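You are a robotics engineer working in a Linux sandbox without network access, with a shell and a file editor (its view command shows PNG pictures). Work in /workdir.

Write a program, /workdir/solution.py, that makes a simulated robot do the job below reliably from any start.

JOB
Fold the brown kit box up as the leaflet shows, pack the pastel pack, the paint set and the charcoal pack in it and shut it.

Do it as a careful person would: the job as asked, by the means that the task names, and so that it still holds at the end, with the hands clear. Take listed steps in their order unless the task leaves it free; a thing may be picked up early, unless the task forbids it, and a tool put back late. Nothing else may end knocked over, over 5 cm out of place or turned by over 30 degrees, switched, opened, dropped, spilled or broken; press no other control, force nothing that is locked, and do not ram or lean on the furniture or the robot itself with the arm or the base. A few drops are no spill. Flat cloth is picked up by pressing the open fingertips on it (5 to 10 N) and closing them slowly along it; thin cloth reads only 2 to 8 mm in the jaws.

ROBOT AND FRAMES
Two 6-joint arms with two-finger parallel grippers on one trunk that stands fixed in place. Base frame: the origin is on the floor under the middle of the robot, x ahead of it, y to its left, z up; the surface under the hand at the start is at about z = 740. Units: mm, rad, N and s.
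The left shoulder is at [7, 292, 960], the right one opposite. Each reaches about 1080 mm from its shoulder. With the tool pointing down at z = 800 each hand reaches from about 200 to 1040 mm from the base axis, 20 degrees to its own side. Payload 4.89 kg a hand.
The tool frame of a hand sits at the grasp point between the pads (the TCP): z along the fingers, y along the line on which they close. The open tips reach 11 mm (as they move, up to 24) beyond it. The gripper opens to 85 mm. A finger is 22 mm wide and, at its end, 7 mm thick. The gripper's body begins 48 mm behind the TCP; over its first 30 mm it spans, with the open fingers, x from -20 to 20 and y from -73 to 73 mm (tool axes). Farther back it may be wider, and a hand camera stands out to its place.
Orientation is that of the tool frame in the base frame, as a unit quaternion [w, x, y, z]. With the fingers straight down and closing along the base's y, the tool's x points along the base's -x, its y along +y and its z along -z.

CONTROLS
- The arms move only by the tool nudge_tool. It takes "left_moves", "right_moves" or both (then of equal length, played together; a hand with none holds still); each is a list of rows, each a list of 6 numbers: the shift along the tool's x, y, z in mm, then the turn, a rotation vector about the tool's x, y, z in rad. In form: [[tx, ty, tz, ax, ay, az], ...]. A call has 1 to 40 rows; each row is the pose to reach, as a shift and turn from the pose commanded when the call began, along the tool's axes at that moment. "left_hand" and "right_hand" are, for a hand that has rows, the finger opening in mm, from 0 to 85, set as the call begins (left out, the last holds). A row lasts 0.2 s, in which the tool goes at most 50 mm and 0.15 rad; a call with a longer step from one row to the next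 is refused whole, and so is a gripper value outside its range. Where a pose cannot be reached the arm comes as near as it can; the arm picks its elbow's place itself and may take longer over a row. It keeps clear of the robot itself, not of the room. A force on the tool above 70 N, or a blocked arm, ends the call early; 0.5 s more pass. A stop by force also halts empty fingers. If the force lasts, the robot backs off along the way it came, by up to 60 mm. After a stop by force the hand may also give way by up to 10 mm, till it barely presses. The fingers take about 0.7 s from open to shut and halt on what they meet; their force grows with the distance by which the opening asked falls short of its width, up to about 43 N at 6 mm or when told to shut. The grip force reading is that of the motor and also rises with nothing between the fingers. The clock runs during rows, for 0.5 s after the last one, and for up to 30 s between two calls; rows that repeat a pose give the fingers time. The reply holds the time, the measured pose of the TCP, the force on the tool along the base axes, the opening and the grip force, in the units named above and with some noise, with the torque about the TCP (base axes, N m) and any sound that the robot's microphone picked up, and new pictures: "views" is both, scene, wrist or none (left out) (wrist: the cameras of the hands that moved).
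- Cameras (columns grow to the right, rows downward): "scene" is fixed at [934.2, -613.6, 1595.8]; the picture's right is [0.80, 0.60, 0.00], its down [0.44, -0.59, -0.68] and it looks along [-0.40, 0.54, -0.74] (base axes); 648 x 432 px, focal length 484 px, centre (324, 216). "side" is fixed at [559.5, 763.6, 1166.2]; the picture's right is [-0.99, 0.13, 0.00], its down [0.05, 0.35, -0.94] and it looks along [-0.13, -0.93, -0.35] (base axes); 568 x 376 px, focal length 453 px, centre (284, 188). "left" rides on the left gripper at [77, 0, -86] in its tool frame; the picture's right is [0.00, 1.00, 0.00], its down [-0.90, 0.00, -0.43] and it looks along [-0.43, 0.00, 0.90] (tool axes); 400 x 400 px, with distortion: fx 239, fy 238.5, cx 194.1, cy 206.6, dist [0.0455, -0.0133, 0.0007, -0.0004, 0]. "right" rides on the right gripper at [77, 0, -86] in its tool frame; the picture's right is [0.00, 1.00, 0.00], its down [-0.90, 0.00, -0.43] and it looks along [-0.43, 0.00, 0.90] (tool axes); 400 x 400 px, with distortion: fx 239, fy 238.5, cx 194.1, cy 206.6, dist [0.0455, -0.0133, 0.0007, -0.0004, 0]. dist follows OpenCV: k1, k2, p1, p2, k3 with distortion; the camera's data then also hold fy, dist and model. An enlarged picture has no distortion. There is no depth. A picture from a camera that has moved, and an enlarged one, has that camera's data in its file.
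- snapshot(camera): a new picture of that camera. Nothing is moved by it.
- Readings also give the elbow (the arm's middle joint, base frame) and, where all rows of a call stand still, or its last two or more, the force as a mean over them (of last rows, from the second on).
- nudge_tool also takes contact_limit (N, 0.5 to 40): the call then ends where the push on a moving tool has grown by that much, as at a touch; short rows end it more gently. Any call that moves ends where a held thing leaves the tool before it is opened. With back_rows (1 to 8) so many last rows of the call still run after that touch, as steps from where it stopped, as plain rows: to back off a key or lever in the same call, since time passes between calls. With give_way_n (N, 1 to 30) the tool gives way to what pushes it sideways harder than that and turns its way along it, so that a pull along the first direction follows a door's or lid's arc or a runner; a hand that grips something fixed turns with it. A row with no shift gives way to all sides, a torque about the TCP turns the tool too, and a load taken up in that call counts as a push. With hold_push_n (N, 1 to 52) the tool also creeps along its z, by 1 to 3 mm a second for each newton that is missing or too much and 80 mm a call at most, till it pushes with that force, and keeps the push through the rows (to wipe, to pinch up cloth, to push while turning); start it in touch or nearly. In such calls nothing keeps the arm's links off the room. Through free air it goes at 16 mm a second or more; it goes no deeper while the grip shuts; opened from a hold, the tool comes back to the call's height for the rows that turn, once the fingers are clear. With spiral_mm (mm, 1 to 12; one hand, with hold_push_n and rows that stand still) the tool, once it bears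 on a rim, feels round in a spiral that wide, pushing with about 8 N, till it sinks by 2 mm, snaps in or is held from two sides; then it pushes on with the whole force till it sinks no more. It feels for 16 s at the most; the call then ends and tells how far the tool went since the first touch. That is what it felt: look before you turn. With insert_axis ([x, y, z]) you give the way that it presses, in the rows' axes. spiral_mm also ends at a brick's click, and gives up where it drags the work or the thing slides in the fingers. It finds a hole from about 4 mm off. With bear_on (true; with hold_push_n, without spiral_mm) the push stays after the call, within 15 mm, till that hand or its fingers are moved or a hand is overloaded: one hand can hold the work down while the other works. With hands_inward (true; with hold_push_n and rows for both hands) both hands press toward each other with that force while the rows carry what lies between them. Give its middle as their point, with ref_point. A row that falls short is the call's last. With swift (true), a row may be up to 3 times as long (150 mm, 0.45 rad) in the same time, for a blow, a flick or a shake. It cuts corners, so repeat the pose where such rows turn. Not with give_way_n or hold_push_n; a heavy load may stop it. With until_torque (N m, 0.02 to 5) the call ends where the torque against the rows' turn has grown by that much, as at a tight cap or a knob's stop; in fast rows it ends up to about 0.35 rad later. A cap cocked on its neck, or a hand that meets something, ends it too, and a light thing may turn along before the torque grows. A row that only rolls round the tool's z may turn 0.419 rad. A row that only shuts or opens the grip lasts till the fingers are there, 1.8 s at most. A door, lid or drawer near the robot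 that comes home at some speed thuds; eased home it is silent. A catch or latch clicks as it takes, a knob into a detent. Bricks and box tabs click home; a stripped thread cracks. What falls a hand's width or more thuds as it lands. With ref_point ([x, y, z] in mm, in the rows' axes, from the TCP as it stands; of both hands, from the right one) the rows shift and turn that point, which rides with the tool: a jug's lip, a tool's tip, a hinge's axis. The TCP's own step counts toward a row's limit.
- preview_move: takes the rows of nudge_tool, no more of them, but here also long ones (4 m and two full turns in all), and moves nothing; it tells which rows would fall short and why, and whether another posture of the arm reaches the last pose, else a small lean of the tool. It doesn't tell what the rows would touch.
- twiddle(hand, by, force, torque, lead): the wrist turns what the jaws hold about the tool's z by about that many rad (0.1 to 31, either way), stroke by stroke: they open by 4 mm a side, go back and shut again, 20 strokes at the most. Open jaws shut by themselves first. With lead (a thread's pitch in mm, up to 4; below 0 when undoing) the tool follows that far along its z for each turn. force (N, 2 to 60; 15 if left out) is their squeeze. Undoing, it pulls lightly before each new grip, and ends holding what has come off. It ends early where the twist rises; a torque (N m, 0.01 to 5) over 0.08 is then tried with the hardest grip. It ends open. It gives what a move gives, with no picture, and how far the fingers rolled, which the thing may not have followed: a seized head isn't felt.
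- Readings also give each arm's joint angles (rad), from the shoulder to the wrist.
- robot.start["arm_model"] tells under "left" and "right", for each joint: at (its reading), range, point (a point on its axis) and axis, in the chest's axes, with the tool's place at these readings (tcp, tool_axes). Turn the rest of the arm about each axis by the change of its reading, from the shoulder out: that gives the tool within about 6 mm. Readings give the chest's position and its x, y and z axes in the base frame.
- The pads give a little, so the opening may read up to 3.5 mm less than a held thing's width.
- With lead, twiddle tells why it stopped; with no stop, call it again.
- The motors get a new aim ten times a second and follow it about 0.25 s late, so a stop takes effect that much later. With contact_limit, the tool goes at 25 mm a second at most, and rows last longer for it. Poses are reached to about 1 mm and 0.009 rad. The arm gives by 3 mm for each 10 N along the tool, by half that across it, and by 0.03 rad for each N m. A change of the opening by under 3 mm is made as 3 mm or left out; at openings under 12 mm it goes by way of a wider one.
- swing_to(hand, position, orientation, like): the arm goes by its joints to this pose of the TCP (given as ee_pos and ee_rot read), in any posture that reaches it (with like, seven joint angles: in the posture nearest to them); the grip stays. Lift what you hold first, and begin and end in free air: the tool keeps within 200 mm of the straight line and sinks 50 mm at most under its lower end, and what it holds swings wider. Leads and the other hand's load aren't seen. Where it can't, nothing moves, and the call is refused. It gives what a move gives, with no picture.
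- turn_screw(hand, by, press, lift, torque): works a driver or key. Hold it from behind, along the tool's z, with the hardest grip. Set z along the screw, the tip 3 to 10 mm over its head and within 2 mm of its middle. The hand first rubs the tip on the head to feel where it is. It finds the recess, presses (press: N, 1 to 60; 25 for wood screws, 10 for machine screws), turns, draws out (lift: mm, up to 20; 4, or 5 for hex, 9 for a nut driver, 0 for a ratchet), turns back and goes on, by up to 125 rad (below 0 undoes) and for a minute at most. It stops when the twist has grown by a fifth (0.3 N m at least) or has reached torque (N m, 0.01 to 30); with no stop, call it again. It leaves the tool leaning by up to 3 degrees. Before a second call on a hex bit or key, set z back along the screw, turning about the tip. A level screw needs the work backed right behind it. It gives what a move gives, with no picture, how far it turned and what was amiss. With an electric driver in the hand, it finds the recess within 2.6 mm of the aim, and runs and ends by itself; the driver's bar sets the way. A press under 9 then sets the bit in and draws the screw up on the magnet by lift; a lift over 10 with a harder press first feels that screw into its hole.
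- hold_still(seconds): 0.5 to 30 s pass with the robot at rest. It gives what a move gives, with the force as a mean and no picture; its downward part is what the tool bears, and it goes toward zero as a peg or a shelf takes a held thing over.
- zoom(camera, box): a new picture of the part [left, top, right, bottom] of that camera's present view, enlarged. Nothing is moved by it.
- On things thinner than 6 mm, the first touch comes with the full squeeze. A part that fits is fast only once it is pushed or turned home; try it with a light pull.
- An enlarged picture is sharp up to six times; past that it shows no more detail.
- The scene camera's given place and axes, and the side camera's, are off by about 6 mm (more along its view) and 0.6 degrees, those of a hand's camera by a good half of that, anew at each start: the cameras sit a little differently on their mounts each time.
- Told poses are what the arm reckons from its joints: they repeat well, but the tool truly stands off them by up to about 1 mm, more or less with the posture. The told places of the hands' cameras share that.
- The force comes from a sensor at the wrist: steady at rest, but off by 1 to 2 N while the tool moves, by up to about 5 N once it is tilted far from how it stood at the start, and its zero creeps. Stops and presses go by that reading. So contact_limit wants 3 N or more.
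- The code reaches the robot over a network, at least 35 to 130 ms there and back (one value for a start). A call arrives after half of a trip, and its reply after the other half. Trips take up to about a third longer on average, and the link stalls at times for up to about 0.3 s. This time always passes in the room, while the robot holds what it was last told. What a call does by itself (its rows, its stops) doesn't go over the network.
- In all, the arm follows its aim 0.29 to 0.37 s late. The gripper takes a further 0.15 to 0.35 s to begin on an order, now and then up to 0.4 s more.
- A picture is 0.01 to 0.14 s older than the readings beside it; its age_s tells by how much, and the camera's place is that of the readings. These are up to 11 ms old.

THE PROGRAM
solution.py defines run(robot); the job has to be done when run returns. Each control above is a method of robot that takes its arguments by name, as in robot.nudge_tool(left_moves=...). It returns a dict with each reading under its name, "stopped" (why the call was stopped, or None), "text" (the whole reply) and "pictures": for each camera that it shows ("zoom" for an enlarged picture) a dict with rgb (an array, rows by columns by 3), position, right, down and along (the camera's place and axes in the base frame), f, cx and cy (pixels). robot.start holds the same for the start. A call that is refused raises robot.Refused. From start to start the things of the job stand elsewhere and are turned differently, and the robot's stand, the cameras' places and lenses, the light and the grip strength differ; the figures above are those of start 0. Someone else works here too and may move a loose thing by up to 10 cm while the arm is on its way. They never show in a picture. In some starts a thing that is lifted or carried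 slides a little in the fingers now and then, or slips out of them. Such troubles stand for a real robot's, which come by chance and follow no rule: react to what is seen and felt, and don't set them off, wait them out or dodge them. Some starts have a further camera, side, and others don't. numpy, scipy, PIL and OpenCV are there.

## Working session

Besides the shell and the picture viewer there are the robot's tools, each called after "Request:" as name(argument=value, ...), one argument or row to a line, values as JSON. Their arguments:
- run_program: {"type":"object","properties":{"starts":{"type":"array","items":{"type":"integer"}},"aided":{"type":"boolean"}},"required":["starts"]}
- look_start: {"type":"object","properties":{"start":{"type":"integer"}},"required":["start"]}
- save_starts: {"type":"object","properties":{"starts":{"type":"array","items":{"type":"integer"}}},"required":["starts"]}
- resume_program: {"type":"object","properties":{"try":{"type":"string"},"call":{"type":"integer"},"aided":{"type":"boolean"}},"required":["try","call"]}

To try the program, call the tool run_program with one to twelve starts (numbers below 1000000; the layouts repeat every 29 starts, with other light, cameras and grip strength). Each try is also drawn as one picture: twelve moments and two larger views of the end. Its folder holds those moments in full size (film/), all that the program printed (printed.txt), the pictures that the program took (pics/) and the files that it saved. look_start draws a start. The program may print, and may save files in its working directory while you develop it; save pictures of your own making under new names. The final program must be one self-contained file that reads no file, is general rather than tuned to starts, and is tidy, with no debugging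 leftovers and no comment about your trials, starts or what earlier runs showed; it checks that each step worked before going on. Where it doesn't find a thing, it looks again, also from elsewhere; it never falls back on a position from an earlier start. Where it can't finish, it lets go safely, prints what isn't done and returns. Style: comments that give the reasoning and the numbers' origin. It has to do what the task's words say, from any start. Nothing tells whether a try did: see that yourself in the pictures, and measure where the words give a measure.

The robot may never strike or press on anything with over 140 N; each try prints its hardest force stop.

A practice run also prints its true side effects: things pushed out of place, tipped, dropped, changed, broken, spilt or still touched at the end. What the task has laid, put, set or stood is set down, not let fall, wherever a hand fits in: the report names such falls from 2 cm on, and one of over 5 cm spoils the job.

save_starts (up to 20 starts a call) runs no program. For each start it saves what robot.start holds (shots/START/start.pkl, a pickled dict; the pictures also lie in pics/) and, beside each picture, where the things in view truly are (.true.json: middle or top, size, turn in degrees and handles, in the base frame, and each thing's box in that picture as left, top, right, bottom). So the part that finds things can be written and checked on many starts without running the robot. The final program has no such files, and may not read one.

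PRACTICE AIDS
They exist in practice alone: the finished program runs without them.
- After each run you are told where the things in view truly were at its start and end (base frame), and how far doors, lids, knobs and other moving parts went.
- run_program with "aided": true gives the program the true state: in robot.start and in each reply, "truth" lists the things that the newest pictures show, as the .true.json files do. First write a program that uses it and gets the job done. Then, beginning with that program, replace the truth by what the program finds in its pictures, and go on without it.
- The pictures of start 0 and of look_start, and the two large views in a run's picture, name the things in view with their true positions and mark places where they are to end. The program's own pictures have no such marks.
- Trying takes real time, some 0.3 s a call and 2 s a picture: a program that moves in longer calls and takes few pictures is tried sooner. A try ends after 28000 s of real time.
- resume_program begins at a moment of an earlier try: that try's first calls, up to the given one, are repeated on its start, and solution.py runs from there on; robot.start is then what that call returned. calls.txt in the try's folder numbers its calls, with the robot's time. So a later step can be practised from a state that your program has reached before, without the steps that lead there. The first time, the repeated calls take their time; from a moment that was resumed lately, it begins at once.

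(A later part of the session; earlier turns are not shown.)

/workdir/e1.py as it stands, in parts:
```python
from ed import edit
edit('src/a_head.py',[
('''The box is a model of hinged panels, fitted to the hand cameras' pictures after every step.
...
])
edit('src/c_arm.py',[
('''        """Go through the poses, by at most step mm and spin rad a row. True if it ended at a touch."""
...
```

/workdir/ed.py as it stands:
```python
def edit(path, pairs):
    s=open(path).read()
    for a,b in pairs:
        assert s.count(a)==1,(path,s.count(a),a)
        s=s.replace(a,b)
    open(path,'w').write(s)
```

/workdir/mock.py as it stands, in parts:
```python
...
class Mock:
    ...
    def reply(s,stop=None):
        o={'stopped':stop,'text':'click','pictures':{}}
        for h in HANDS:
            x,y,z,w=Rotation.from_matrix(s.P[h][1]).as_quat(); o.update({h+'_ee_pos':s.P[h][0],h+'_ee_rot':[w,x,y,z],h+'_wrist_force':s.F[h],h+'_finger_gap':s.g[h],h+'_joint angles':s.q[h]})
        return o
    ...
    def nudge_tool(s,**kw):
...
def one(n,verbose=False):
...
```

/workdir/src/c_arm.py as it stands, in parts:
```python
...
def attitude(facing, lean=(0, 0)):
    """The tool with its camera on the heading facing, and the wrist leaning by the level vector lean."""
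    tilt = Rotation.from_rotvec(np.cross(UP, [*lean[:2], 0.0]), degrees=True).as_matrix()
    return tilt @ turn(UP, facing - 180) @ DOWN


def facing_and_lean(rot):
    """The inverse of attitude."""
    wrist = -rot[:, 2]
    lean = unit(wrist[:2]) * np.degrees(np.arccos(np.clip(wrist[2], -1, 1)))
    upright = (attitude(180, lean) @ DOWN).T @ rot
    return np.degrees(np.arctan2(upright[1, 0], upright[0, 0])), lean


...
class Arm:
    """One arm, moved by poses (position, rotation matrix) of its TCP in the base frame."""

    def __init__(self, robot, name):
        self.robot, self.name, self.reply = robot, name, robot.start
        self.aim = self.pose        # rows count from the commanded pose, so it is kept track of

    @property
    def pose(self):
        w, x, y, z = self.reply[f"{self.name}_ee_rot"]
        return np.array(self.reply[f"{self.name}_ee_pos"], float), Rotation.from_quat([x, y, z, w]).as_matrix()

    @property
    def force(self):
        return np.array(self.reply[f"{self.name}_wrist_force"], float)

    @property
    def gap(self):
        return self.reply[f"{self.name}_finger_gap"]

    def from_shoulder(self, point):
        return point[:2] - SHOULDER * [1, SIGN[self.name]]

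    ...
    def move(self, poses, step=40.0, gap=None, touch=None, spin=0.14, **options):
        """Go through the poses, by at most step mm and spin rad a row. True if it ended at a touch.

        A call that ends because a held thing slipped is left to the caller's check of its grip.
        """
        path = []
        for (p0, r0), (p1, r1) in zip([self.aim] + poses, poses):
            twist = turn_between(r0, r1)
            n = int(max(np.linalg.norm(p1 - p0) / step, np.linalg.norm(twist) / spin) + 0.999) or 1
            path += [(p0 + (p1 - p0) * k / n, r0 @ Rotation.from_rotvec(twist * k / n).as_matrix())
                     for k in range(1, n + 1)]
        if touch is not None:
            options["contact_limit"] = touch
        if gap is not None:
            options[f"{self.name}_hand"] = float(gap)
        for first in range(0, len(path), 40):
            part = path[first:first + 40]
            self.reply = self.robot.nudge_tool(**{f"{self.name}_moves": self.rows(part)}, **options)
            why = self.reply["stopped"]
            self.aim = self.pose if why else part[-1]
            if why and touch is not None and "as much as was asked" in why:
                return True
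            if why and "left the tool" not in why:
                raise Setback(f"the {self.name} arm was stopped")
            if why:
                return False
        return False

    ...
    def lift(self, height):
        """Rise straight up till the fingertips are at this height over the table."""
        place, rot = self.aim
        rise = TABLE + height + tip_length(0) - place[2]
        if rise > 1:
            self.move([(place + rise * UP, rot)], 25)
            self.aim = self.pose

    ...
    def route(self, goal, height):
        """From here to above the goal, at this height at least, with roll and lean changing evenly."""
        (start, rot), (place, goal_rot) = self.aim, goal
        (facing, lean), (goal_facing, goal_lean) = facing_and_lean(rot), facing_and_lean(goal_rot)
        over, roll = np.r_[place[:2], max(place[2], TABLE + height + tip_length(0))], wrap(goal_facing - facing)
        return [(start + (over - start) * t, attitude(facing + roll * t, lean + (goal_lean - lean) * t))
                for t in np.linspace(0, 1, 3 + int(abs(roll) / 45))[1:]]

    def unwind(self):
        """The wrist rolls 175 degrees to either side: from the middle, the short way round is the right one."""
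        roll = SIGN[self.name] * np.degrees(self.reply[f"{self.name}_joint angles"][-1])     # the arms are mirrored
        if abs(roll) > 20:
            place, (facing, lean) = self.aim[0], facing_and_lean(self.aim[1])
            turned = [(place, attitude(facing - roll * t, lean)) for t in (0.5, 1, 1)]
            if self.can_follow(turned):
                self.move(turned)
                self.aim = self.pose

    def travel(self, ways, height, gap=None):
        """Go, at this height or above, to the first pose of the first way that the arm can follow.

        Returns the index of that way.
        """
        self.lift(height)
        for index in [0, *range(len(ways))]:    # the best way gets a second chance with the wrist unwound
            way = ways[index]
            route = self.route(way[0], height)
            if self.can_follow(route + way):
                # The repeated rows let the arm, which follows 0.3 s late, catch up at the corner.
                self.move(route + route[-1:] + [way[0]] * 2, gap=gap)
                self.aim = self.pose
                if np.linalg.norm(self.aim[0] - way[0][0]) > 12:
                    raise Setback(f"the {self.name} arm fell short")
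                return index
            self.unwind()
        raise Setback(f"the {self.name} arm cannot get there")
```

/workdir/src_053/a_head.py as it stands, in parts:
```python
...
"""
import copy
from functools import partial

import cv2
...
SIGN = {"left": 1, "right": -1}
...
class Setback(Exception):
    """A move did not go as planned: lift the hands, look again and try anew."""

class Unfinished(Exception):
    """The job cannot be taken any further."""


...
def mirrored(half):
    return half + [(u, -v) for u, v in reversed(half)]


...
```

Request:
resume_program(
  try="048_start82",
  call=207,
  aided=true,
)

```text
start 82: the program ran to its end; ended at 423 s after 17 calls; force stops 0; side effects: kit box is still touched; picture: runs/056_start82/film.png
truly, at the start (base frame, mm): brown kit box middle [468.0, -13.0, 741.0], turned -60.0 degrees; pastel pack middle [381.0, 263.0, 749.0], turned 14.0 degrees; brown kit box inside top [469.0, -13.0, 742.0], turned -60.0 degrees; paint set middle [385.0, -297.0, 748.0], turned -19.0 degrees; charcoal pack middle [506.0, -316.0, 748.0], turned 98.0 degrees; brown kit box lid flap middle [696.0, 117.0, 741.0], turned to -0.0 degrees (shut 90.0, open 0.0); brown kit box lid middle [623.0, 76.0, 741.0], turned to -0.0 degrees (shut 90.0, open 0.0); brown kit box left lid wing middle [575.0, 166.0, 741.0], turned to 0.0 degrees (shut 90.0, open 0.0); leaflet middle [860.0, 6.0, 873.0], turned -87.0 degrees; brown kit box back wall middle [547.0, 32.0, 741.0], turned to -0.0 degrees (shut 90.0, open 0.0); brown kit box right lid wing middle [677.0, -12.0, 741.0], turned to 0.0 degrees (shut 90.0, open 0.0); brown kit box left back ear middle [491.0, 129.0, 741.0], turned to 0.0 degrees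 (shut 90.0, open 0.0); brown kit box right back ear middle [603.0, -66.0, 741.0], turned to 0.0 degrees (shut 90.0, open 0.0); brown kit box left side middle [412.0, 84.0, 741.0], turned to -0.0 degrees (shut 90.0, open 0.0); brown kit box right side middle [524.0, -111.0, 741.0], turned to -0.0 degrees (shut 90.0, open 0.0); fox t-shirt middle [683.0, -808.0, 776.0], its own corners (two of the hem, then the upper outer ends) [[604.0, -807.0, 742.0], [676.0, -797.0, 742.0], [731.0, -900.0, 741.0], [628.0, -725.0, 741.0]], the middle of its top edge [766.0, -821.0, 745.0], 19% lying open
truly, at the end (base frame, mm): brown kit box middle [474.0, -14.0, 741.0], turned -60.0 degrees; pastel pack middle [381.0, 263.0, 749.0], turned 14.0 degrees; brown kit box inside top [475.0, -13.0, 742.0], turned -60.0 degrees; paint set middle [385.0, -297.0, 748.0], turned -19.0 degrees; charcoal pack middle [506.0, -316.0, 748.0], turned 98.0 degrees; brown kit box inner wall middle [345.0, -87.0, 742.0], turned to 1.1 degrees (shut 90.0, open 0.0); brown kit box back wall middle [553.0, 31.0, 741.0], turned to 0.0 degrees (shut 90.0, open 0.0); brown kit box right back ear middle [559.0, -34.0, 769.0], turned to 85.0 degrees (shut 90.0, open 0.0); brown kit box left back ear middle [500.0, 70.0, 769.0], turned to 85.7 degrees (shut 90.0, open 0.0); brown kit box wall top middle [369.0, -73.0, 741.0], turned to 1.2 degrees (shut 90.0, open 0.0); brown kit box right side middle [517.0, -90.0, 768.0], turned to 86.4 degrees (shut 90.0, open 0.0); brown kit box left side middle [430.0, 63.0, 768.0], turned to 85.3 degrees (shut 90.0, open 0.0); brown kit box front wall middle [394.0, -59.0, 741.0], turned to -0.0 degrees (shut 90.0, open 0.0); brown kit box right front ear middle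 [447.0, -96.0, 769.0], turned to 85.8 degrees (shut 90.0, open 0.0); brown kit box left front ear middle [389.0, 6.0, 770.0], turned to 86.5 degrees (shut 90.0, open 0.0); brown kit box lid middle [629.0, 74.0, 741.0], turned to -0.0 degrees (shut 90.0, open 0.0)
truly, parts that move: brown kit box lid flap turns from 90 (shut) to 0 (open) degrees: -0 at the start, -0 to -0 on the way, -0 at the end; brown kit box lid turns from 90 (shut) to 0 (open) degrees: -0 at the start, -0 to -0 on the way, -0 at the end; brown kit box left lid wing turns from 90 (shut) to 0 (open) degrees: 0 at the start, 0 to 0 on the way, 0 at the end; brown kit box back wall turns from 90 (shut) to 0 (open) degrees: -0 at the start, -0 to -0 on the way, 0 at the end; brown kit box right lid wing turns from 90 (shut) to 0 (open) degrees: 0 at the start, 0 to 0 on the way, 0 at the end; brown kit box left back ear turns from 90 (shut) to 0 (open) degrees: 0 at the start, 0 to 85.7 on the way, 85.7 at the end; brown kit box right back ear turns from 90 (shut) to 0 (open) degrees: 0 at the start, 0 to 85 on the way, 85 at the end; brown kit box left side turns from 90 (shut) to 0 (open) degrees: -0 at the start, -0 to 85.3 on the way, 85.3 at the end
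0 every row is in reach
0.01 every row is in reach
0.02 every row is in reach
0.035 right hand would fall short: row 1 (row 1: joint 6 at its end (1 is at the shoulder); short by 8.0 mm and 0.035 rad; another posture of the arm reaches the last pose)
0.05 right hand would fall short: row 1 (row 1: joint 6 at its end (1 is at the shoulder); short by 8.0 mm and 0.052 rad; another posture of the arm reaches the last pose)
0.07 right hand would fall short: row 1 (row 1: joint 6 at its end (1 is at the shoulder); short by 9.0 mm and 0.07 rad; another posture of the arm reaches the last pose)
None [309.0, -110.5, 780.4] [0.545, 0.239, 0.0, 2.419, 2.62, 1.564, 3.061] 
None [309.2, -110.3, 790.3] [0.546, 0.209, 0.0, 2.412, 2.583, 1.567, 2.96] 
0.08 every row is in reach
0.09 every row is in reach
0.1 every row is in reach
0.11 every row is in reach
0.12 every row is in reach
0.135 every row is in reach
0.15 every row is in reach
None [309.7, -110.8, 790.4] [0.543, 0.208, 0.0, 2.414, 2.583, 1.564, 3.06] 
None [309.4, -111.4, 777.9] [0.543, 0.246, 0.0, 2.423, 2.63, 1.564, 3.06]
```

```bash
cd /workdir && cat > solution.py <<'E'
import numpy as np
def run(robot):
    print([l for l in robot.start['text'].split('\n') if not l.startswith(('left','chest'))])
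    def go(rows,**k):
        o=robot.nudge_tool(right_moves=rows,**k); print(o['stopped'],o['right_ee_pos'],o['right_joint angles'][-1],[l for l in o['text'].split('\n') if not l.startswith(('left','chest','right_','time'))], [k for k in o if not k.startswith(('left','chest','right_'))]); return o
    go([[0,0,-5*k,0,0,0.01*k] for k in range(1,5)]+[[0,0,-20,0,0,0.04]]*2)
    go([[0,0,-5,0,0,0]]*3)
    go([[0,0,-5*k,0,0,0.02*k] for k in range(1,5)]+[[0,0,-20,0,0,0.08]]*2)
    go([[0,0,-5,0,0,0]]*3)
E
```

```text
(no output)
```

Request:
resume_program(
  try="048_start82",
  call=206,
)

```text
start 82: the program ran to its end; ended at 418 s after 4 calls; force stops 0; side effects: kit box is still touched; picture: runs/057_start82/film.png
truly, at the start (base frame, mm): brown kit box middle [468.0, -13.0, 741.0], turned -60.0 degrees; pastel pack middle [381.0, 263.0, 749.0], turned 14.0 degrees; brown kit box inside top [469.0, -13.0, 742.0], turned -60.0 degrees; paint set middle [385.0, -297.0, 748.0], turned -19.0 degrees; charcoal pack middle [506.0, -316.0, 748.0], turned 98.0 degrees; brown kit box lid flap middle [696.0, 117.0, 741.0], turned to -0.0 degrees (shut 90.0, open 0.0); brown kit box lid middle [623.0, 76.0, 741.0], turned to -0.0 degrees (shut 90.0, open 0.0); brown kit box left lid wing middle [575.0, 166.0, 741.0], turned to 0.0 degrees (shut 90.0, open 0.0); leaflet middle [860.0, 6.0, 873.0], turned -87.0 degrees; brown kit box back wall middle [547.0, 32.0, 741.0], turned to -0.0 degrees (shut 90.0, open 0.0); brown kit box right lid wing middle [677.0, -12.0, 741.0], turned to 0.0 degrees (shut 90.0, open 0.0); brown kit box left back ear middle [491.0, 129.0, 741.0], turned to 0.0 degrees (shut 90.0, open 0.0); brown kit box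 right back ear middle [603.0, -66.0, 741.0], turned to 0.0 degrees (shut 90.0, open 0.0); brown kit box left side middle [412.0, 84.0, 741.0], turned to -0.0 degrees (shut 90.0, open 0.0); brown kit box right side middle [524.0, -111.0, 741.0], turned to -0.0 degrees (shut 90.0, open 0.0); fox t-shirt middle [683.0, -808.0, 776.0], its own corners (two of the hem, then the upper outer ends) [[604.0, -807.0, 742.0], [676.0, -797.0, 742.0], [731.0, -900.0, 741.0], [628.0, -725.0, 741.0]], the middle of its top edge [766.0, -821.0, 745.0], 19% lying open
truly, at the end (base frame, mm): brown kit box middle [474.0, -14.0, 741.0], turned -60.0 degrees; pastel pack middle [381.0, 263.0, 749.0], turned 14.0 degrees; brown kit box inside top [475.0, -13.0, 742.0], turned -60.0 degrees; paint set middle [385.0, -297.0, 748.0], turned -19.0 degrees; charcoal pack middle [506.0, -316.0, 748.0], turned 98.0 degrees; brown kit box back wall middle [553.0, 31.0, 741.0], turned to 0.0 degrees (shut 90.0, open 0.0); brown kit box right back ear middle [559.0, -34.0, 769.0], turned to 85.0 degrees (shut 90.0, open 0.0); brown kit box left back ear middle [500.0, 70.0, 769.0], turned to 85.7 degrees (shut 90.0, open 0.0); brown kit box inner wall middle [345.0, -87.0, 742.0], turned to 1.1 degrees (shut 90.0, open 0.0); brown kit box right side middle [517.0, -90.0, 768.0], turned to 86.4 degrees (shut 90.0, open 0.0); brown kit box left side middle [430.0, 63.0, 768.0], turned to 85.3 degrees (shut 90.0, open 0.0); brown kit box wall top middle [369.0, -73.0, 741.0], turned to 1.2 degrees (shut 90.0, open 0.0); brown kit box right front ear middle [447.0, -96.0, 769.0], turned to 85.8 degrees (shut 90.0, open 0.0); brown kit box left front ear middle [389.0, 6.0, 770.0], turned to 86.5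 degrees (shut 90.0, open 0.0); brown kit box front wall middle [395.0, -59.0, 741.0], turned to -0.0 degrees (shut 90.0, open 0.0); brown kit box lid middle [629.0, 74.0, 741.0], turned to -0.0 degrees (shut 90.0, open 0.0)
truly, parts that move: brown kit box lid flap turns from 90 (shut) to 0 (open) degrees: -0 at the start, -0 to -0 on the way, -0 at the end; brown kit box lid turns from 90 (shut) to 0 (open) degrees: -0 at the start, -0 to -0 on the way, -0 at the end; brown kit box left lid wing turns from 90 (shut) to 0 (open) degrees: 0 at the start, 0 to 0 on the way, 0 at the end; brown kit box back wall turns from 90 (shut) to 0 (open) degrees: -0 at the start, -0 to -0 on the way, 0 at the end; brown kit box right lid wing turns from 90 (shut) to 0 (open) degrees: 0 at the start, 0 to 0 on the way, 0 at the end; brown kit box left back ear turns from 90 (shut) to 0 (open) degrees: 0 at the start, -8.4 to 146.1 on the way, 85.7 at the end; brown kit box right back ear turns from 90 (shut) to 0 (open) degrees: 0 at the start, -12.1 to 144.6 on the way, 85 at the end; brown kit box left side turns from 90 (shut) to 0 (open) degrees: -0 at the start, -0 to 142 on the way, 85.3 at the end
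['time: 413.3', 'right_ee_pos: [308.9, -110.3, 781.6]', 'right_ee_rot: [0.001, 0.951, 0.308, -0.019]', 'right_wrist_force: [-0.9, 0.0, 0.1]', 'right_wrist_torque: [-0.02, -0.14, 0.01]', 'right_finger_gap: 0.0', 'right_grip_force: 17.6', 'right_joint angles: [0.545, 0.236, 0.0, 2.419, 2.616, 1.564, 3.06]', 'right_elbow: [140.9, -362.9, 1373.0]', 'right hand out of reach, approached as far as the arm can: row 3 (row 3: joint 6 at its end (1 is at the shoulder); short by 5.0 mm and 0.017 rad)', "right joints allow a turn about the tool's z of: [0.0, -6.109]"]
None [310.1, -112.1, 791.5] 3.063 ['right hand out of reach, approached as far as the arm can: row 3 (row 3: joint 6 at its end (1 is at the shoulder); short by 6.0 mm and 0.017 rad)', "right joints allow a turn about the tool's z of: [0.0, -6.109]"] ['stopped', 'text', 'time', 'right hand out of reach, approached as far as the arm can', "right joints allow a turn about the tool's z of", 'pictures']
None [310.3, -112.6, 796.5] 3.063 ["right joints allow a turn about the tool's z of: [0.0, -6.109]"] ['stopped', 'text', 'time', "right joints allow a turn about the tool's z of", 'pictures']
None [311.8, -114.3, 801.2] 3.06 ['right hand out of reach, approached as far as the arm can: row 2 (row 2: joint 6 at its end (1 is at the shoulder); short by 5.0 mm and 0.035 rad)', "right joints allow a turn about the tool's z of: [0.0, -6.109]"] ['stopped', 'text', 'time', 'right hand out of reach, approached as far as the arm can', "right joints allow a turn about the tool's z of", 'pictures']
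None [311.2, -114.2, 806.6] 3.06 ["right joints allow a turn about the tool's z of: [0.0, -6.109]"] ['stopped', 'text', 'time', "right joints allow a turn about the tool's z of", 'pictures']
```

```bash
cd /workdir && python3 - <<'E'
from ed import edit
edit('src/a_head.py',[
("import copy\nfrom functools","import copy\nfrom contextlib import suppress\nfrom functools"),
('''class Unfinished(Exception):
''','''class OutOfReach(Setback):
    """The arm stayed short of a pose."""


class Unfinished(Exception):
'''),
])
edit('src/c_arm.py',[
('''    def from_shoulder(self, point):
''','''    @property
    def roll(self):
        """The wrist's last joint, which turns 175 degrees to either side; the arms are mirrored."""
        return SIGN[self.name] * np.degrees(self.reply[f"{self.name}_joint angles"][-1])

    def from_shoulder(self, point):
'''),
('''            why = self.reply["stopped"]
            self.aim = self.pose if why else part[-1]
''','''            why, short = self.reply["stopped"], "out of reach" in self.reply["text"]
            self.aim = self.pose if why or short else part[-1]
            if short:
                raise OutOfReach(f"the {self.name} arm fell short")
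'''),
('''        """The wrist rolls 175 degrees to either side: from the middle, the short way round is the right one."""
        roll = SIGN[self.name] * np.degrees(self.reply[f"{self.name}_joint angles"][-1])     # the arms are mirrored
        if abs(roll) > 20:
            place, (facing, lean) = self.aim[0], facing_and_lean(self.aim[1])
            turned = [(place, attitude(facing - roll * t, lean)) for t in (0.5, 1, 1)]
''','''        """Roll the wrist to its middle: from there, the short way round is the right one."""
        if abs(self.roll) > 20:
            place, (facing, lean) = self.aim[0], facing_and_lean(self.aim[1])
            turned = [(place, attitude(facing - self.roll * t, lean)) for t in (0.5, 1, 1)]
'''),
('''                # The repeated rows let the arm, which follows 0.3 s late, catch up at the corner.
                self.move(route + route[-1:] + [way[0]] * 2, gap=gap)
                self.aim = self.pose
                if np.linalg.norm(self.aim[0] - way[0][0]) > 12:
                    raise Setback(f"the {self.name} arm fell short")
                return index
            self.unwind()
''','''                with suppress(OutOfReach):      # the preview also passes ways that graze a joint's end
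                    # The repeated rows let the arm, which follows 0.3 s late, catch up at the corner.
                    self.move(route + route[-1:] + [way[0]] * 2, gap=gap)
                    self.aim = self.pose
                    if np.linalg.norm(self.aim[0] - way[0][0]) > 12:
                        raise Setback(f"the {self.name} arm did not arrive")
                    if abs(self.roll) < 171:
                        return index
                self.lift(height)
            self.unwind()
'''),
])
E
awk 'length>120{print FILENAME": "FNR}' src/[a-e]*.py; export OMP_NUM_THREADS=1; ROLL=3 RAKE=1 python3 mock.py | cut -c1-220 | grep -v '\] $'; python3 mk.py dev
```

```text
3 [423.0, 3.0] 31 [] fold.roll=1
11 [522.0, -60.0] 21 ['aside'] fold.roll=2
18 [367.0, -23.0] -6 [] fold.body=-0
23 [448.0, -79.0] -33 ['aside'] pick_up.roll=2 fold.roll=3
27 [474.0, 33.0] 31 ['aside'] fold.roll=2
```

Request:
run_program(
  starts=[82,90,98,110],
  aided=true,
)

```text
start 82: the program ran to its end; ended at 1182 s after 596 calls; force stops 0; side effects: none; picture: runs/058_start82/film.png
truly, at the start (base frame, mm): brown kit box middle [468.0, -13.0, 741.0], turned -60.0 degrees; pastel pack middle [381.0, 263.0, 749.0], turned 14.0 degrees; brown kit box inside top [469.0, -13.0, 742.0], turned -60.0 degrees; paint set middle [385.0, -297.0, 748.0], turned -19.0 degrees; charcoal pack middle [506.0, -316.0, 748.0], turned 98.0 degrees; brown kit box lid flap middle [696.0, 117.0, 741.0], turned to -0.0 degrees (shut 90.0, open 0.0); brown kit box lid middle [623.0, 76.0, 741.0], turned to -0.0 degrees (shut 90.0, open 0.0); brown kit box left lid wing middle [575.0, 166.0, 741.0], turned to 0.0 degrees (shut 90.0, open 0.0); leaflet middle [860.0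, 6.0, 873.0], turned -87.0 degrees; brown kit box back wall middle [547.0, 32.0, 741.0], turned to -0.0 degrees (shut 90.0, open 0.0); brown kit box right lid wing middle [677.0, -12.0, 741.0], turned to 0.0 degrees (shut 90.0, open 0.0); brown kit box left back ear middle [491.0, 129.0, 741.0], turned to 0.0 degrees (shut 90.0, open 0.0); brown kit box right back ear middle [603.0, -66.0, 741.0], turned to 0.0 degrees (shut 90.0, open 0.0); brown kit box left side middle [412.0, 84.0, 741.0], turned to -0.0 degrees (shut 90.0, open 0.0); brown kit box right side middle [524.0, -111.0, 741.0], turned to -0.0 degrees (shut 90.0, open 0.0); fox t-shirt middle [683.0, -808.0, 776.0], its own corners (two of the hem, then the upper outer ends) [[604.0, -807.0, 742.0], [676.0, -797.0, 742.0], [731.0, -900.0, 741.0], [628.0, -725.0, 741.0]], the middle of its top edge [766.0, -821.0, 745.0], 19% lying open
truly, at the end (base frame, mm): brown kit box middle [439.0, -37.0, 741.0], turned -60.0 degrees; pastel pack middle [418.0, 2.0, 751.0], turned 31.0 degrees; brown kit box inside top [440.0, -37.0, 742.0], turned -60.0 degrees; paint set middle [463.0, -73.0, 750.0], turned 31.0 degrees; charcoal pack middle [441.0, -34.0, 750.0], turned 30.0 degrees; brown kit box right front ear middle [414.0, -118.0, 768.0], turned to 89.6 degrees (shut 90.0, open 0.0); brown kit box left back ear middle [464.0, 44.0, 768.0], turned to 89.5 degrees (shut 90.0, open 0.0); brown kit box left lid wing middle [400.0, 33.0, 774.0], turned to 95.6 degrees (shut 90.0, open 0.0); brown kit box left side middle [395.0, 37.0, 768.0], turned to 89.3 degrees (shut 90.0, open 0.0); brown kit box right side middle [483.0, -112.0, 768.0], turned to 89.3 degrees (shut 90.0, open 0.0); brown kit box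 right lid wing middle [481.0, -105.0, 774.0], turned to 96.7 degrees (shut 90.0, open 0.0); brown kit box wall top middle [385.0, -69.0, 794.0], turned to 84.2 degrees (shut 90.0, open 0.0); brown kit box front wall middle [383.0, -70.0, 768.0], turned to 89.5 degrees (shut 90.0, open 0.0); brown kit box lid flap middle [390.0, -66.0, 771.0], turned to 86.2 degrees (shut 90.0, open 0.0); brown kit box inner wall middle [387.0, -68.0, 768.0], turned to 96.2 degrees (shut 90.0, open 0.0); brown kit box back wall middle [496.0, -4.0, 768.0], turned to 87.8 degrees (shut 90.0, open 0.0)
truly, parts that move: brown kit box lid flap turns from 90 (shut) to 0 (open) degrees: -0 at the start, -0 to 114.9 on the way, 86.2 at the end; brown kit box lid turns from 90 (shut) to 0 (open) degrees: -0 at the start, -0.1 to 92.4 on the way, 92.4 at the end; brown kit box left lid wing turns from 90 (shut) to 0 (open) degrees: 0 at the start, 0 to 163.2 on the way, 95.6 at the end; brown kit box back wall turns from 90 (shut) to 0 (open) degrees: -0 at the start, -1.2 to 90.5 on the way, 87.8 at the end; brown kit box right lid wing turns from 90 (shut) to 0 (open) degrees: 0 at the start, 0 to 164.5 on the way, 96.7 at the end; brown kit box left back ear turns from 90 (shut) to 0 (open) degrees: 0 at the start, -8.8 to 146.5 on the way, 89.5 at the end; brown kit box right back ear turns from 90 (shut) to 0 (open) degrees: 0 at the start, -9.5 to 144.9 on the way, 89.5 at the end; brown kit box left side turns from 90 (shut) to 0 (open) degrees: -0 at the start, -0 to 142.1 on the way, 89.3 at the end
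done 595 1178.9

start 90: the program ran to its end; ended at 1155 s after 579 calls; force stops 0; side effects: none; picture: runs/058_start90/film.png
truly, at the start (base frame, mm): brown kit box middle [423.0, 3.0, 741.0], turned -59.0 degrees; pastel pack middle [391.0, 242.0, 749.0], turned 38.0 degrees; brown kit box inside top [424.0, 3.0, 742.0], turned -59.0 degrees; paint set middle [381.0, -342.0, 748.0], turned -18.0 degrees; charcoal pack middle [496.0, -312.0, 748.0], turned -30.0 degrees; brown kit box lid flap middle [647.0, 138.0, 741.0], turned to -0.0 degrees (shut 90.0, open 0.0); brown kit box lid middle [576.0, 95.0, 741.0], turned to -0.0 degrees (shut 90.0, open 0.0); brown kit box right lid wing middle [631.0, 8.0, 741.0], turned to 0.0 degrees (shut 90.0, open 0.0); brown kit box left lid wing middle [526.0, 184.0, 741.0], turned to 0.0 degrees (shut 90.0, open 0.0); brown kit box back wall middle [501.0, 50.0, 741.0], turned to -0.0 degrees (shut 90.0, open 0.0); brown kit box right back ear middle [558.0, -47.0, 741.0], turned to 0.0 degrees (shut 90.0, open 0.0); brown kit box left back ear middle [442.0, 145.0, 741.0], turned to 0.0 degrees (shut 90.0, open 0.0); leaflet middle [859.0, -99.0, 873.0], turned -81.0 degrees; brown kit box right front ear middle [402.0, -141.0, 741.0], turned to -0.0 degrees (shut 90.0, open 0.0); brown kit box right side middle [481.0, -94.0, 741.0], turned to -0.0 degrees (shut 90.0, open 0.0); brown kit box left side middle [365.0, 99.0, 741.0], turned to -0.0 degrees (shut 90.0, open 0.0)
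truly, at the end (base frame, mm): brown kit box middle [394.0, -20.0, 741.0], turned -59.0 degrees; pastel pack middle [372.0, 20.0, 751.0], turned -148.0 degrees; brown kit box inside top [395.0, -20.0, 742.0], turned -59.0 degrees; paint set middle [418.0, -55.0, 750.0], turned 32.0 degrees; charcoal pack middle [394.0, -16.0, 750.0], turned -150.0 degrees; brown kit box left back ear middle [418.0, 62.0, 768.0], turned to 89.5 degrees (shut 90.0, open 0.0); brown kit box right side middle [438.0, -94.0, 768.0], turned to 89.3 degrees (shut 90.0, open 0.0); brown kit box right lid wing middle [437.0, -88.0, 774.0], turned to 96.2 degrees (shut 90.0, open 0.0); brown kit box right front ear middle [369.0, -101.0, 768.0], turned to 89.6 degrees (shut 90.0, open 0.0); brown kit box left lid wing middle [354.0, 50.0, 774.0], turned to 95.5 degrees (shut 90.0, open 0.0); brown kit box left side middle [350.0, 54.0, 768.0], turned to 89.3 degrees (shut 90.0, open 0.0); brown kit box wall top middle [340.0, -52.0, 794.0], turned to 84.7 degrees (shut 90.0, open 0.0); brown kit box back wall middle [450.0, 13.0, 768.0], turned to 87.8 degrees (shut 90.0, open 0.0); brown kit box lid flap middle [345.0, -49.0, 771.0], turned to 86.2 degrees (shut 90.0, open 0.0); brown kit box lid middle [398.0, -17.0, 794.0], turned to 92.4 degrees (shut 90.0, open 0.0); brown kit box front wall middle [338.0, -53.0, 768.0], turned to 89.5 degrees (shut 90.0, open 0.0)
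truly, parts that move: brown kit box lid flap turns from 90 (shut) to 0 (open) degrees: -0 at the start, -0 to 114.2 on the way, 86.2 at the end; brown kit box lid turns from 90 (shut) to 0 (open) degrees: -0 at the start, -0 to 92.5 on the way, 92.4 at the end; brown kit box right lid wing turns from 90 (shut) to 0 (open) degrees: 0 at the start, 0 to 164.2 on the way, 96.2 at the end; brown kit box left lid wing turns from 90 (shut) to 0 (open) degrees: 0 at the start, 0 to 163.2 on the way, 95.5 at the end; brown kit box back wall turns from 90 (shut) to 0 (open) degrees: -0 at the start, -0.9 to 90.5 on the way, 87.8 at the end; brown kit box right back ear turns from 90 (shut) to 0 (open) degrees: 0 at the start, -12 to 145.3 on the way, 89.5 at the end; brown kit box left back ear turns from 90 (shut) to 0 (open) degrees: 0 at the start, -10.3 to 146.9 on the way, 89.5 at the end; brown kit box right front ear turns from 90 (shut) to 0 (open) degrees: -0 at the start, -12 to 146 on the way, 89.6 at the end
done 578 1151.8

start 98: the program ran to its end; ended at 1361 s after 673 calls; force stops 0; side effects: none; picture: runs/058_start98/film.png
truly, at the start (base frame, mm): brown kit box middle [522.0, -60.0, 741.0], turned -69.0 degrees; pastel pack middle [484.0, 126.0, 749.0], turned 15.0 degrees; brown kit box inside top [523.0, -60.0, 742.0], turned -69.0 degrees; paint set middle [482.0, -331.0, 748.0], turned -92.0 degrees; charcoal pack middle [588.0, -390.0, 748.0], turned 169.0 degrees; brown kit box left back ear middle [565.0, 77.0, 741.0], turned to 0.0 degrees (shut 90.0, open 0.0); brown kit box left side middle [481.0, 45.0, 741.0], turned to -0.0 degrees (shut 90.0, open 0.0); brown kit box left lid wing middle [654.0, 101.0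, 741.0], turned to 0.0 degrees (shut 90.0, open 0.0); brown kit box back wall middle [607.0, -27.0, 741.0], turned to -0.0 degrees (shut 90.0, open 0.0); brown kit box lid middle [688.0, 5.0, 741.0], turned to -0.0 degrees (shut 90.0, open 0.0); brown kit box left front ear middle [396.0, 11.0, 741.0], turned to -0.0 degrees (shut 90.0, open 0.0); brown kit box right front ear middle [477.0, -198.0, 741.0], turned to -0.0 degrees (shut 90.0, open 0.0); brown kit box front wall middle [437.0, -93.0, 741.0], turned to -0.0 degrees (shut 90.0, open 0.0); brown kit box lid flap middle [766.0, 35.0, 741.0], turned to -0.0 degrees (shut 90.0, open 0.0); brown kit box right side middle [563.0, -165.0, 741.0], turned to -0.0 degrees (shut 90.0, open 0.0); brown kit box right back ear middle [647.0, -132.0, 741.0], turned to 0.0 degrees (shut 90.0, open 0.0)
truly, at the end (base frame, mm): brown kit box middle [492.0, -81.0, 741.0], turned -70.0 degrees; pastel pack middle [478.0, -39.0, 751.0], turned 20.0 degrees; brown kit box inside top [493.0, -81.0, 742.0], turned -70.0 degrees; paint set middle [510.0, -122.0, 750.0], turned -159.0 degrees; charcoal pack middle [493.0, -80.0, 750.0], turned -160.0 degrees; brown kit box left lid wing middle [466.0, -5.0, 774.0], turned to 96.0 degrees (shut 90.0, open 0.0); brown kit box left side middle [462.0, 0.0, 768.0], turned to 89.3 degrees (shut 90.0, open 0.0); brown kit box right front ear middle [453.0, -156.0, 768.0], turned to 89.6 degrees (shut 90.0, open 0.0); brown kit box right side middle [522.0, -162.0, 768.0], turned to 89.3 degrees (shut 90.0, open 0.0); brown kit box right lid wing middle [522.0, -156.0, 774.0], turned to 96.0 degrees (shut 90.0, open 0.0); brown kit box left back ear middle [531.0, -5.0, 768.0],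 turned to 89.5 degrees (shut 90.0, open 0.0); brown kit box wall top middle [434.0, -103.0, 794.0], turned to 83.3 degrees (shut 90.0, open 0.0); brown kit box left front ear middle [414.0, -49.0, 768.0], turned to 89.6 degrees (shut 90.0, open 0.0); brown kit box lid flap middle [439.0, -101.0, 771.0], turned to 86.2 degrees (shut 90.0, open 0.0); brown kit box front wall middle [431.0, -104.0, 768.0], turned to 89.6 degrees (shut 90.0, open 0.0); brown kit box inner wall middle [436.0, -102.0, 768.0], turned to 97.1 degrees (shut 90.0, open 0.0)
truly, parts that move: brown kit box left back ear turns from 90 (shut) to 0 (open) degrees: 0 at the start, -11.8 to 145.5 on the way, 89.5 at the end; brown kit box left side turns from 90 (shut) to 0 (open) degrees: -0 at the start, -0 to 143.5 on the way, 89.3 at the end; brown kit box left lid wing turns from 90 (shut) to 0 (open) degrees: 0 at the start, 0 to 163.6 on the way, 96 at the end; brown kit box back wall turns from 90 (shut) to 0 (open) degrees: -0 at the start, -0.3 to 87.8 on the way, 87.8 at the end; brown kit box lid turns from 90 (shut) to 0 (open) degrees: -0 at the start, -0 to 92.4 on the way, 92.4 at the end; brown kit box left front ear turns from 90 (shut) to 0 (open) degrees: -0 at the start, -11.9 to 146.2 on the way, 89.6 at the end; brown kit box right front ear turns from 90 (shut) to 0 (open) degrees: -0 at the start, -10 to 146.2 on the way, 89.6 at the end; brown kit box front wall turns from 90 (shut) to 0 (open) degrees: -0 at the start, -0 to 90.5 on the way, 89.6 at the end
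folding the left side: a pack had to be moved aside
done 672 1358.2

start 110: the program ran to its end; ended at 1160 s after 581 calls; force stops 0; side effects: none; picture: runs/058_start110/film.png
truly, at the start (base frame, mm): brown kit box middle [448.0, -79.0, 741.0], turned -123.0 degrees; pastel pack middle [462.0, 175.0, 749.0], turned 95.0 degrees; brown kit box inside top [449.0, -79.0, 742.0], turned -123.0 degrees; paint set middle [437.0, -340.0, 748.0], turned -78.0 degrees; charcoal pack middle [522.0, -308.0, 749.0], turned 98.0 degrees; brown kit box left side middle [510.0, 15.0, 741.0], turned to -0.0 degrees (shut 90.0, open 0.0); brown kit box left front ear middle [433.0, 65.0, 741.0], turned to 0.0 degrees (shut 90.0, open 0.0); brown kit box left back ear middle [585.0, -35.0, 741.0], turned to -0.0 degrees (shut 90.0, open 0.0); brown kit box right lid wing middle [544.0, -265.0, 741.0], turned to -0.0 degrees (shut 90.0, open 0.0); brown kit box front wall middle [372.0, -29.0, 741.0], turned to 0.0 degrees (shut 90.0, open 0.0); brown kit box left lid wing middle [656.0, -93.0, 741.0], turned to 0.0 degrees (shut 90.0, open 0.0); brown kit box wall top middle [348.0, -13.0, 741.0], turned to 0.0 degrees (shut 90.0, open 0.0); brown kit box back wall middle [524.0, -129.0, 741.0], turned to -0.0 degrees (shut 90.0, open 0.0); brown kit box inner wall middle [324.0, 3.0, 741.0], turned to -0.0 degrees (shut 90.0, open 0.0); brown kit box right back ear middle [462.0, -222.0, 741.0], turned to -0.0 degrees (shut 90.0, open 0.0); brown kit box lid flap middle [667.0, -223.0, 741.0], turned to 0.0 degrees (shut 90.0, open 0.0)
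truly, at the end (base frame, mm): brown kit box middle [424.0, -54.0, 741.0], turned -124.0 degrees; pastel pack middle [449.0, -17.0, 751.0], turned 147.0 degrees; brown kit box inside top [425.0, -54.0, 742.0], turned -124.0 degrees; paint set middle [401.0, -91.0, 750.0], turned 146.0 degrees; charcoal pack middle [426.0, -54.0, 750.0], turned 147.0 degrees; brown kit box right back ear middle [444.0, -137.0, 768.0], turned to 89.5 degrees (shut 90.0, open 0.0); brown kit box left front ear middle [403.0, 28.0, 768.0], turned to 89.6 degrees (shut 90.0, open 0.0); brown kit box left side middle [472.0, 18.0, 768.0], turned to 89.3 degrees (shut 90.0, open 0.0); brown kit box left lid wing middle [470.0, 12.0, 774.0], turned to 96.3 degrees (shut 90.0, open 0.0); brown kit box right lid wing middle [381.0, -122.0, 774.0], turned to 95.3 degrees (shut 90.0, open 0.0); brown kit box right side middle [376.0, -126.0, 768.0], turned to 89.3 degrees (shut 90.0, open 0.0); brown kit box wall top middle [372.0, -19.0, 794.0], turned to 87.0 degrees (shut 90.0, open 0.0); brown kit box back wall middle [478.0, -90.0, 768.0], turned to 87.8 degrees (shut 90.0, open 0.0); brown kit box front wall middle [370.0, -18.0, 768.0], turned to 89.5 degrees (shut 90.0, open 0.0); brown kit box lid flap middle [376.0, -22.0, 771.0], turned to 86.1 degrees (shut 90.0, open 0.0); brown kit box inner wall middle [374.0, -20.0, 768.0], turned to 93.5 degrees (shut 90.0, open 0.0)
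truly, parts that move: brown kit box left side turns from 90 (shut) to 0 (open) degrees: -0 at the start, -0 to 142.7 on the way, 89.3 at the end; brown kit box left front ear turns from 90 (shut) to 0 (open) degrees: 0 at the start, -10.1 to 145.8 on the way, 89.6 at the end; brown kit box left back ear turns from 90 (shut) to 0 (open) degrees: -0 at the start, -10.1 to 145.1 on the way, 89.5 at the end; brown kit box right lid wing turns from 90 (shut) to 0 (open) degrees: -0 at the start, -0 to 162.9 on the way, 95.3 at the end; brown kit box front wall turns from 90 (shut) to 0 (open) degrees: 0 at the start, 0 to 90.5 on the way, 89.5 at the end; brown kit box left lid wing turns from 90 (shut) to 0 (open) degrees: 0 at the start, 0 to 163.9 on the way, 96.3 at the end; brown kit box wall top turns from 90 (shut) to 0 (open) degrees: 0 at the start, 0 to 90.4 on the way, 87 at the end; brown kit box back wall turns from 90 (shut) to 0 (open) degrees: -0 at the start, -0.4 to 90.5 on the way, 87.8 at the end
folding the left side: a pack had to be moved aside
done 580 1156.3
```

```bash
cd /workdir; for r in 82 90 98 110; do echo == $r; grep -E "SETBACK|REFUSED|FAIL" runs/058_start$r/log.txt | cut -c1-160; grep -E "measure_grasp" runs/058_start$r/log.txt | cut -c1-50; done; ls runs | tail -5; head -c 300 solution.py; tail -5 solution.py
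```

```text
== 82
LOOK #477 t960 measure_grasp  offset -1.3 cpu0.1 b
LOOK #513 t1011 measure_grasp  offset -0.4 cpu0.1 
LOOK #544 t1060 measure_grasp  offset -3.7 cpu0.1 
== 90
LOOK #456 t928 measure_grasp  offset -0.7 cpu0.1 b
LOOK #492 t980 measure_grasp  offset 0.1 cpu0.0 bo
LOOK #527 t1034 measure_grasp  offset -4.3 cpu0.1 
== 98
SETBACK #70 t102 a pack had to be moved aside
LOOK #66 t96 measure_grasp  offset 0.6 cpu0.0 box(
LOOK #553 t1136 measure_grasp  offset -1.0 cpu0.1 
LOOK #586 t1190 measure_grasp  offset 0.2 cpu0.1 b
LOOK #621 t1238 measure_grasp  offset 0.4 cpu0.1 b
== 110
SETBACK #73 t107 a pack had to be moved aside
LOOK #69 t100 measure_grasp  offset 0.0 cpu0.0 box
LOOK #473 t942 measure_grasp  offset 0.0 cpu0.1 bo
LOOK #502 t989 measure_grasp  offset 0.8 cpu0.1 bo
LOOK #529 t1033 measure_grasp  offset 2.7 cpu0.1 b
057_start82
058_start110
058_start82
058_start90
058_start98
"""Fold the brown kit box, pack the three packs in it and shut it.

The box is a model of hinged panels, fitted to the hand cameras' pictures after every step.
A panel is folded by one closed fingertip that follows its arc while the other hand holds the
card down. Card springs back, so each crease i        print('FAILED', what, repr(e)); spy.log('FAILED', what, traceback.format_exc())
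    try:
        if LAST > 20: job.hands_off()
        o = spy.snapshot(camera='scene'); spy.compare('end')
    except Exception as e: spy.log('END FAILED', traceback.format_exc())
```

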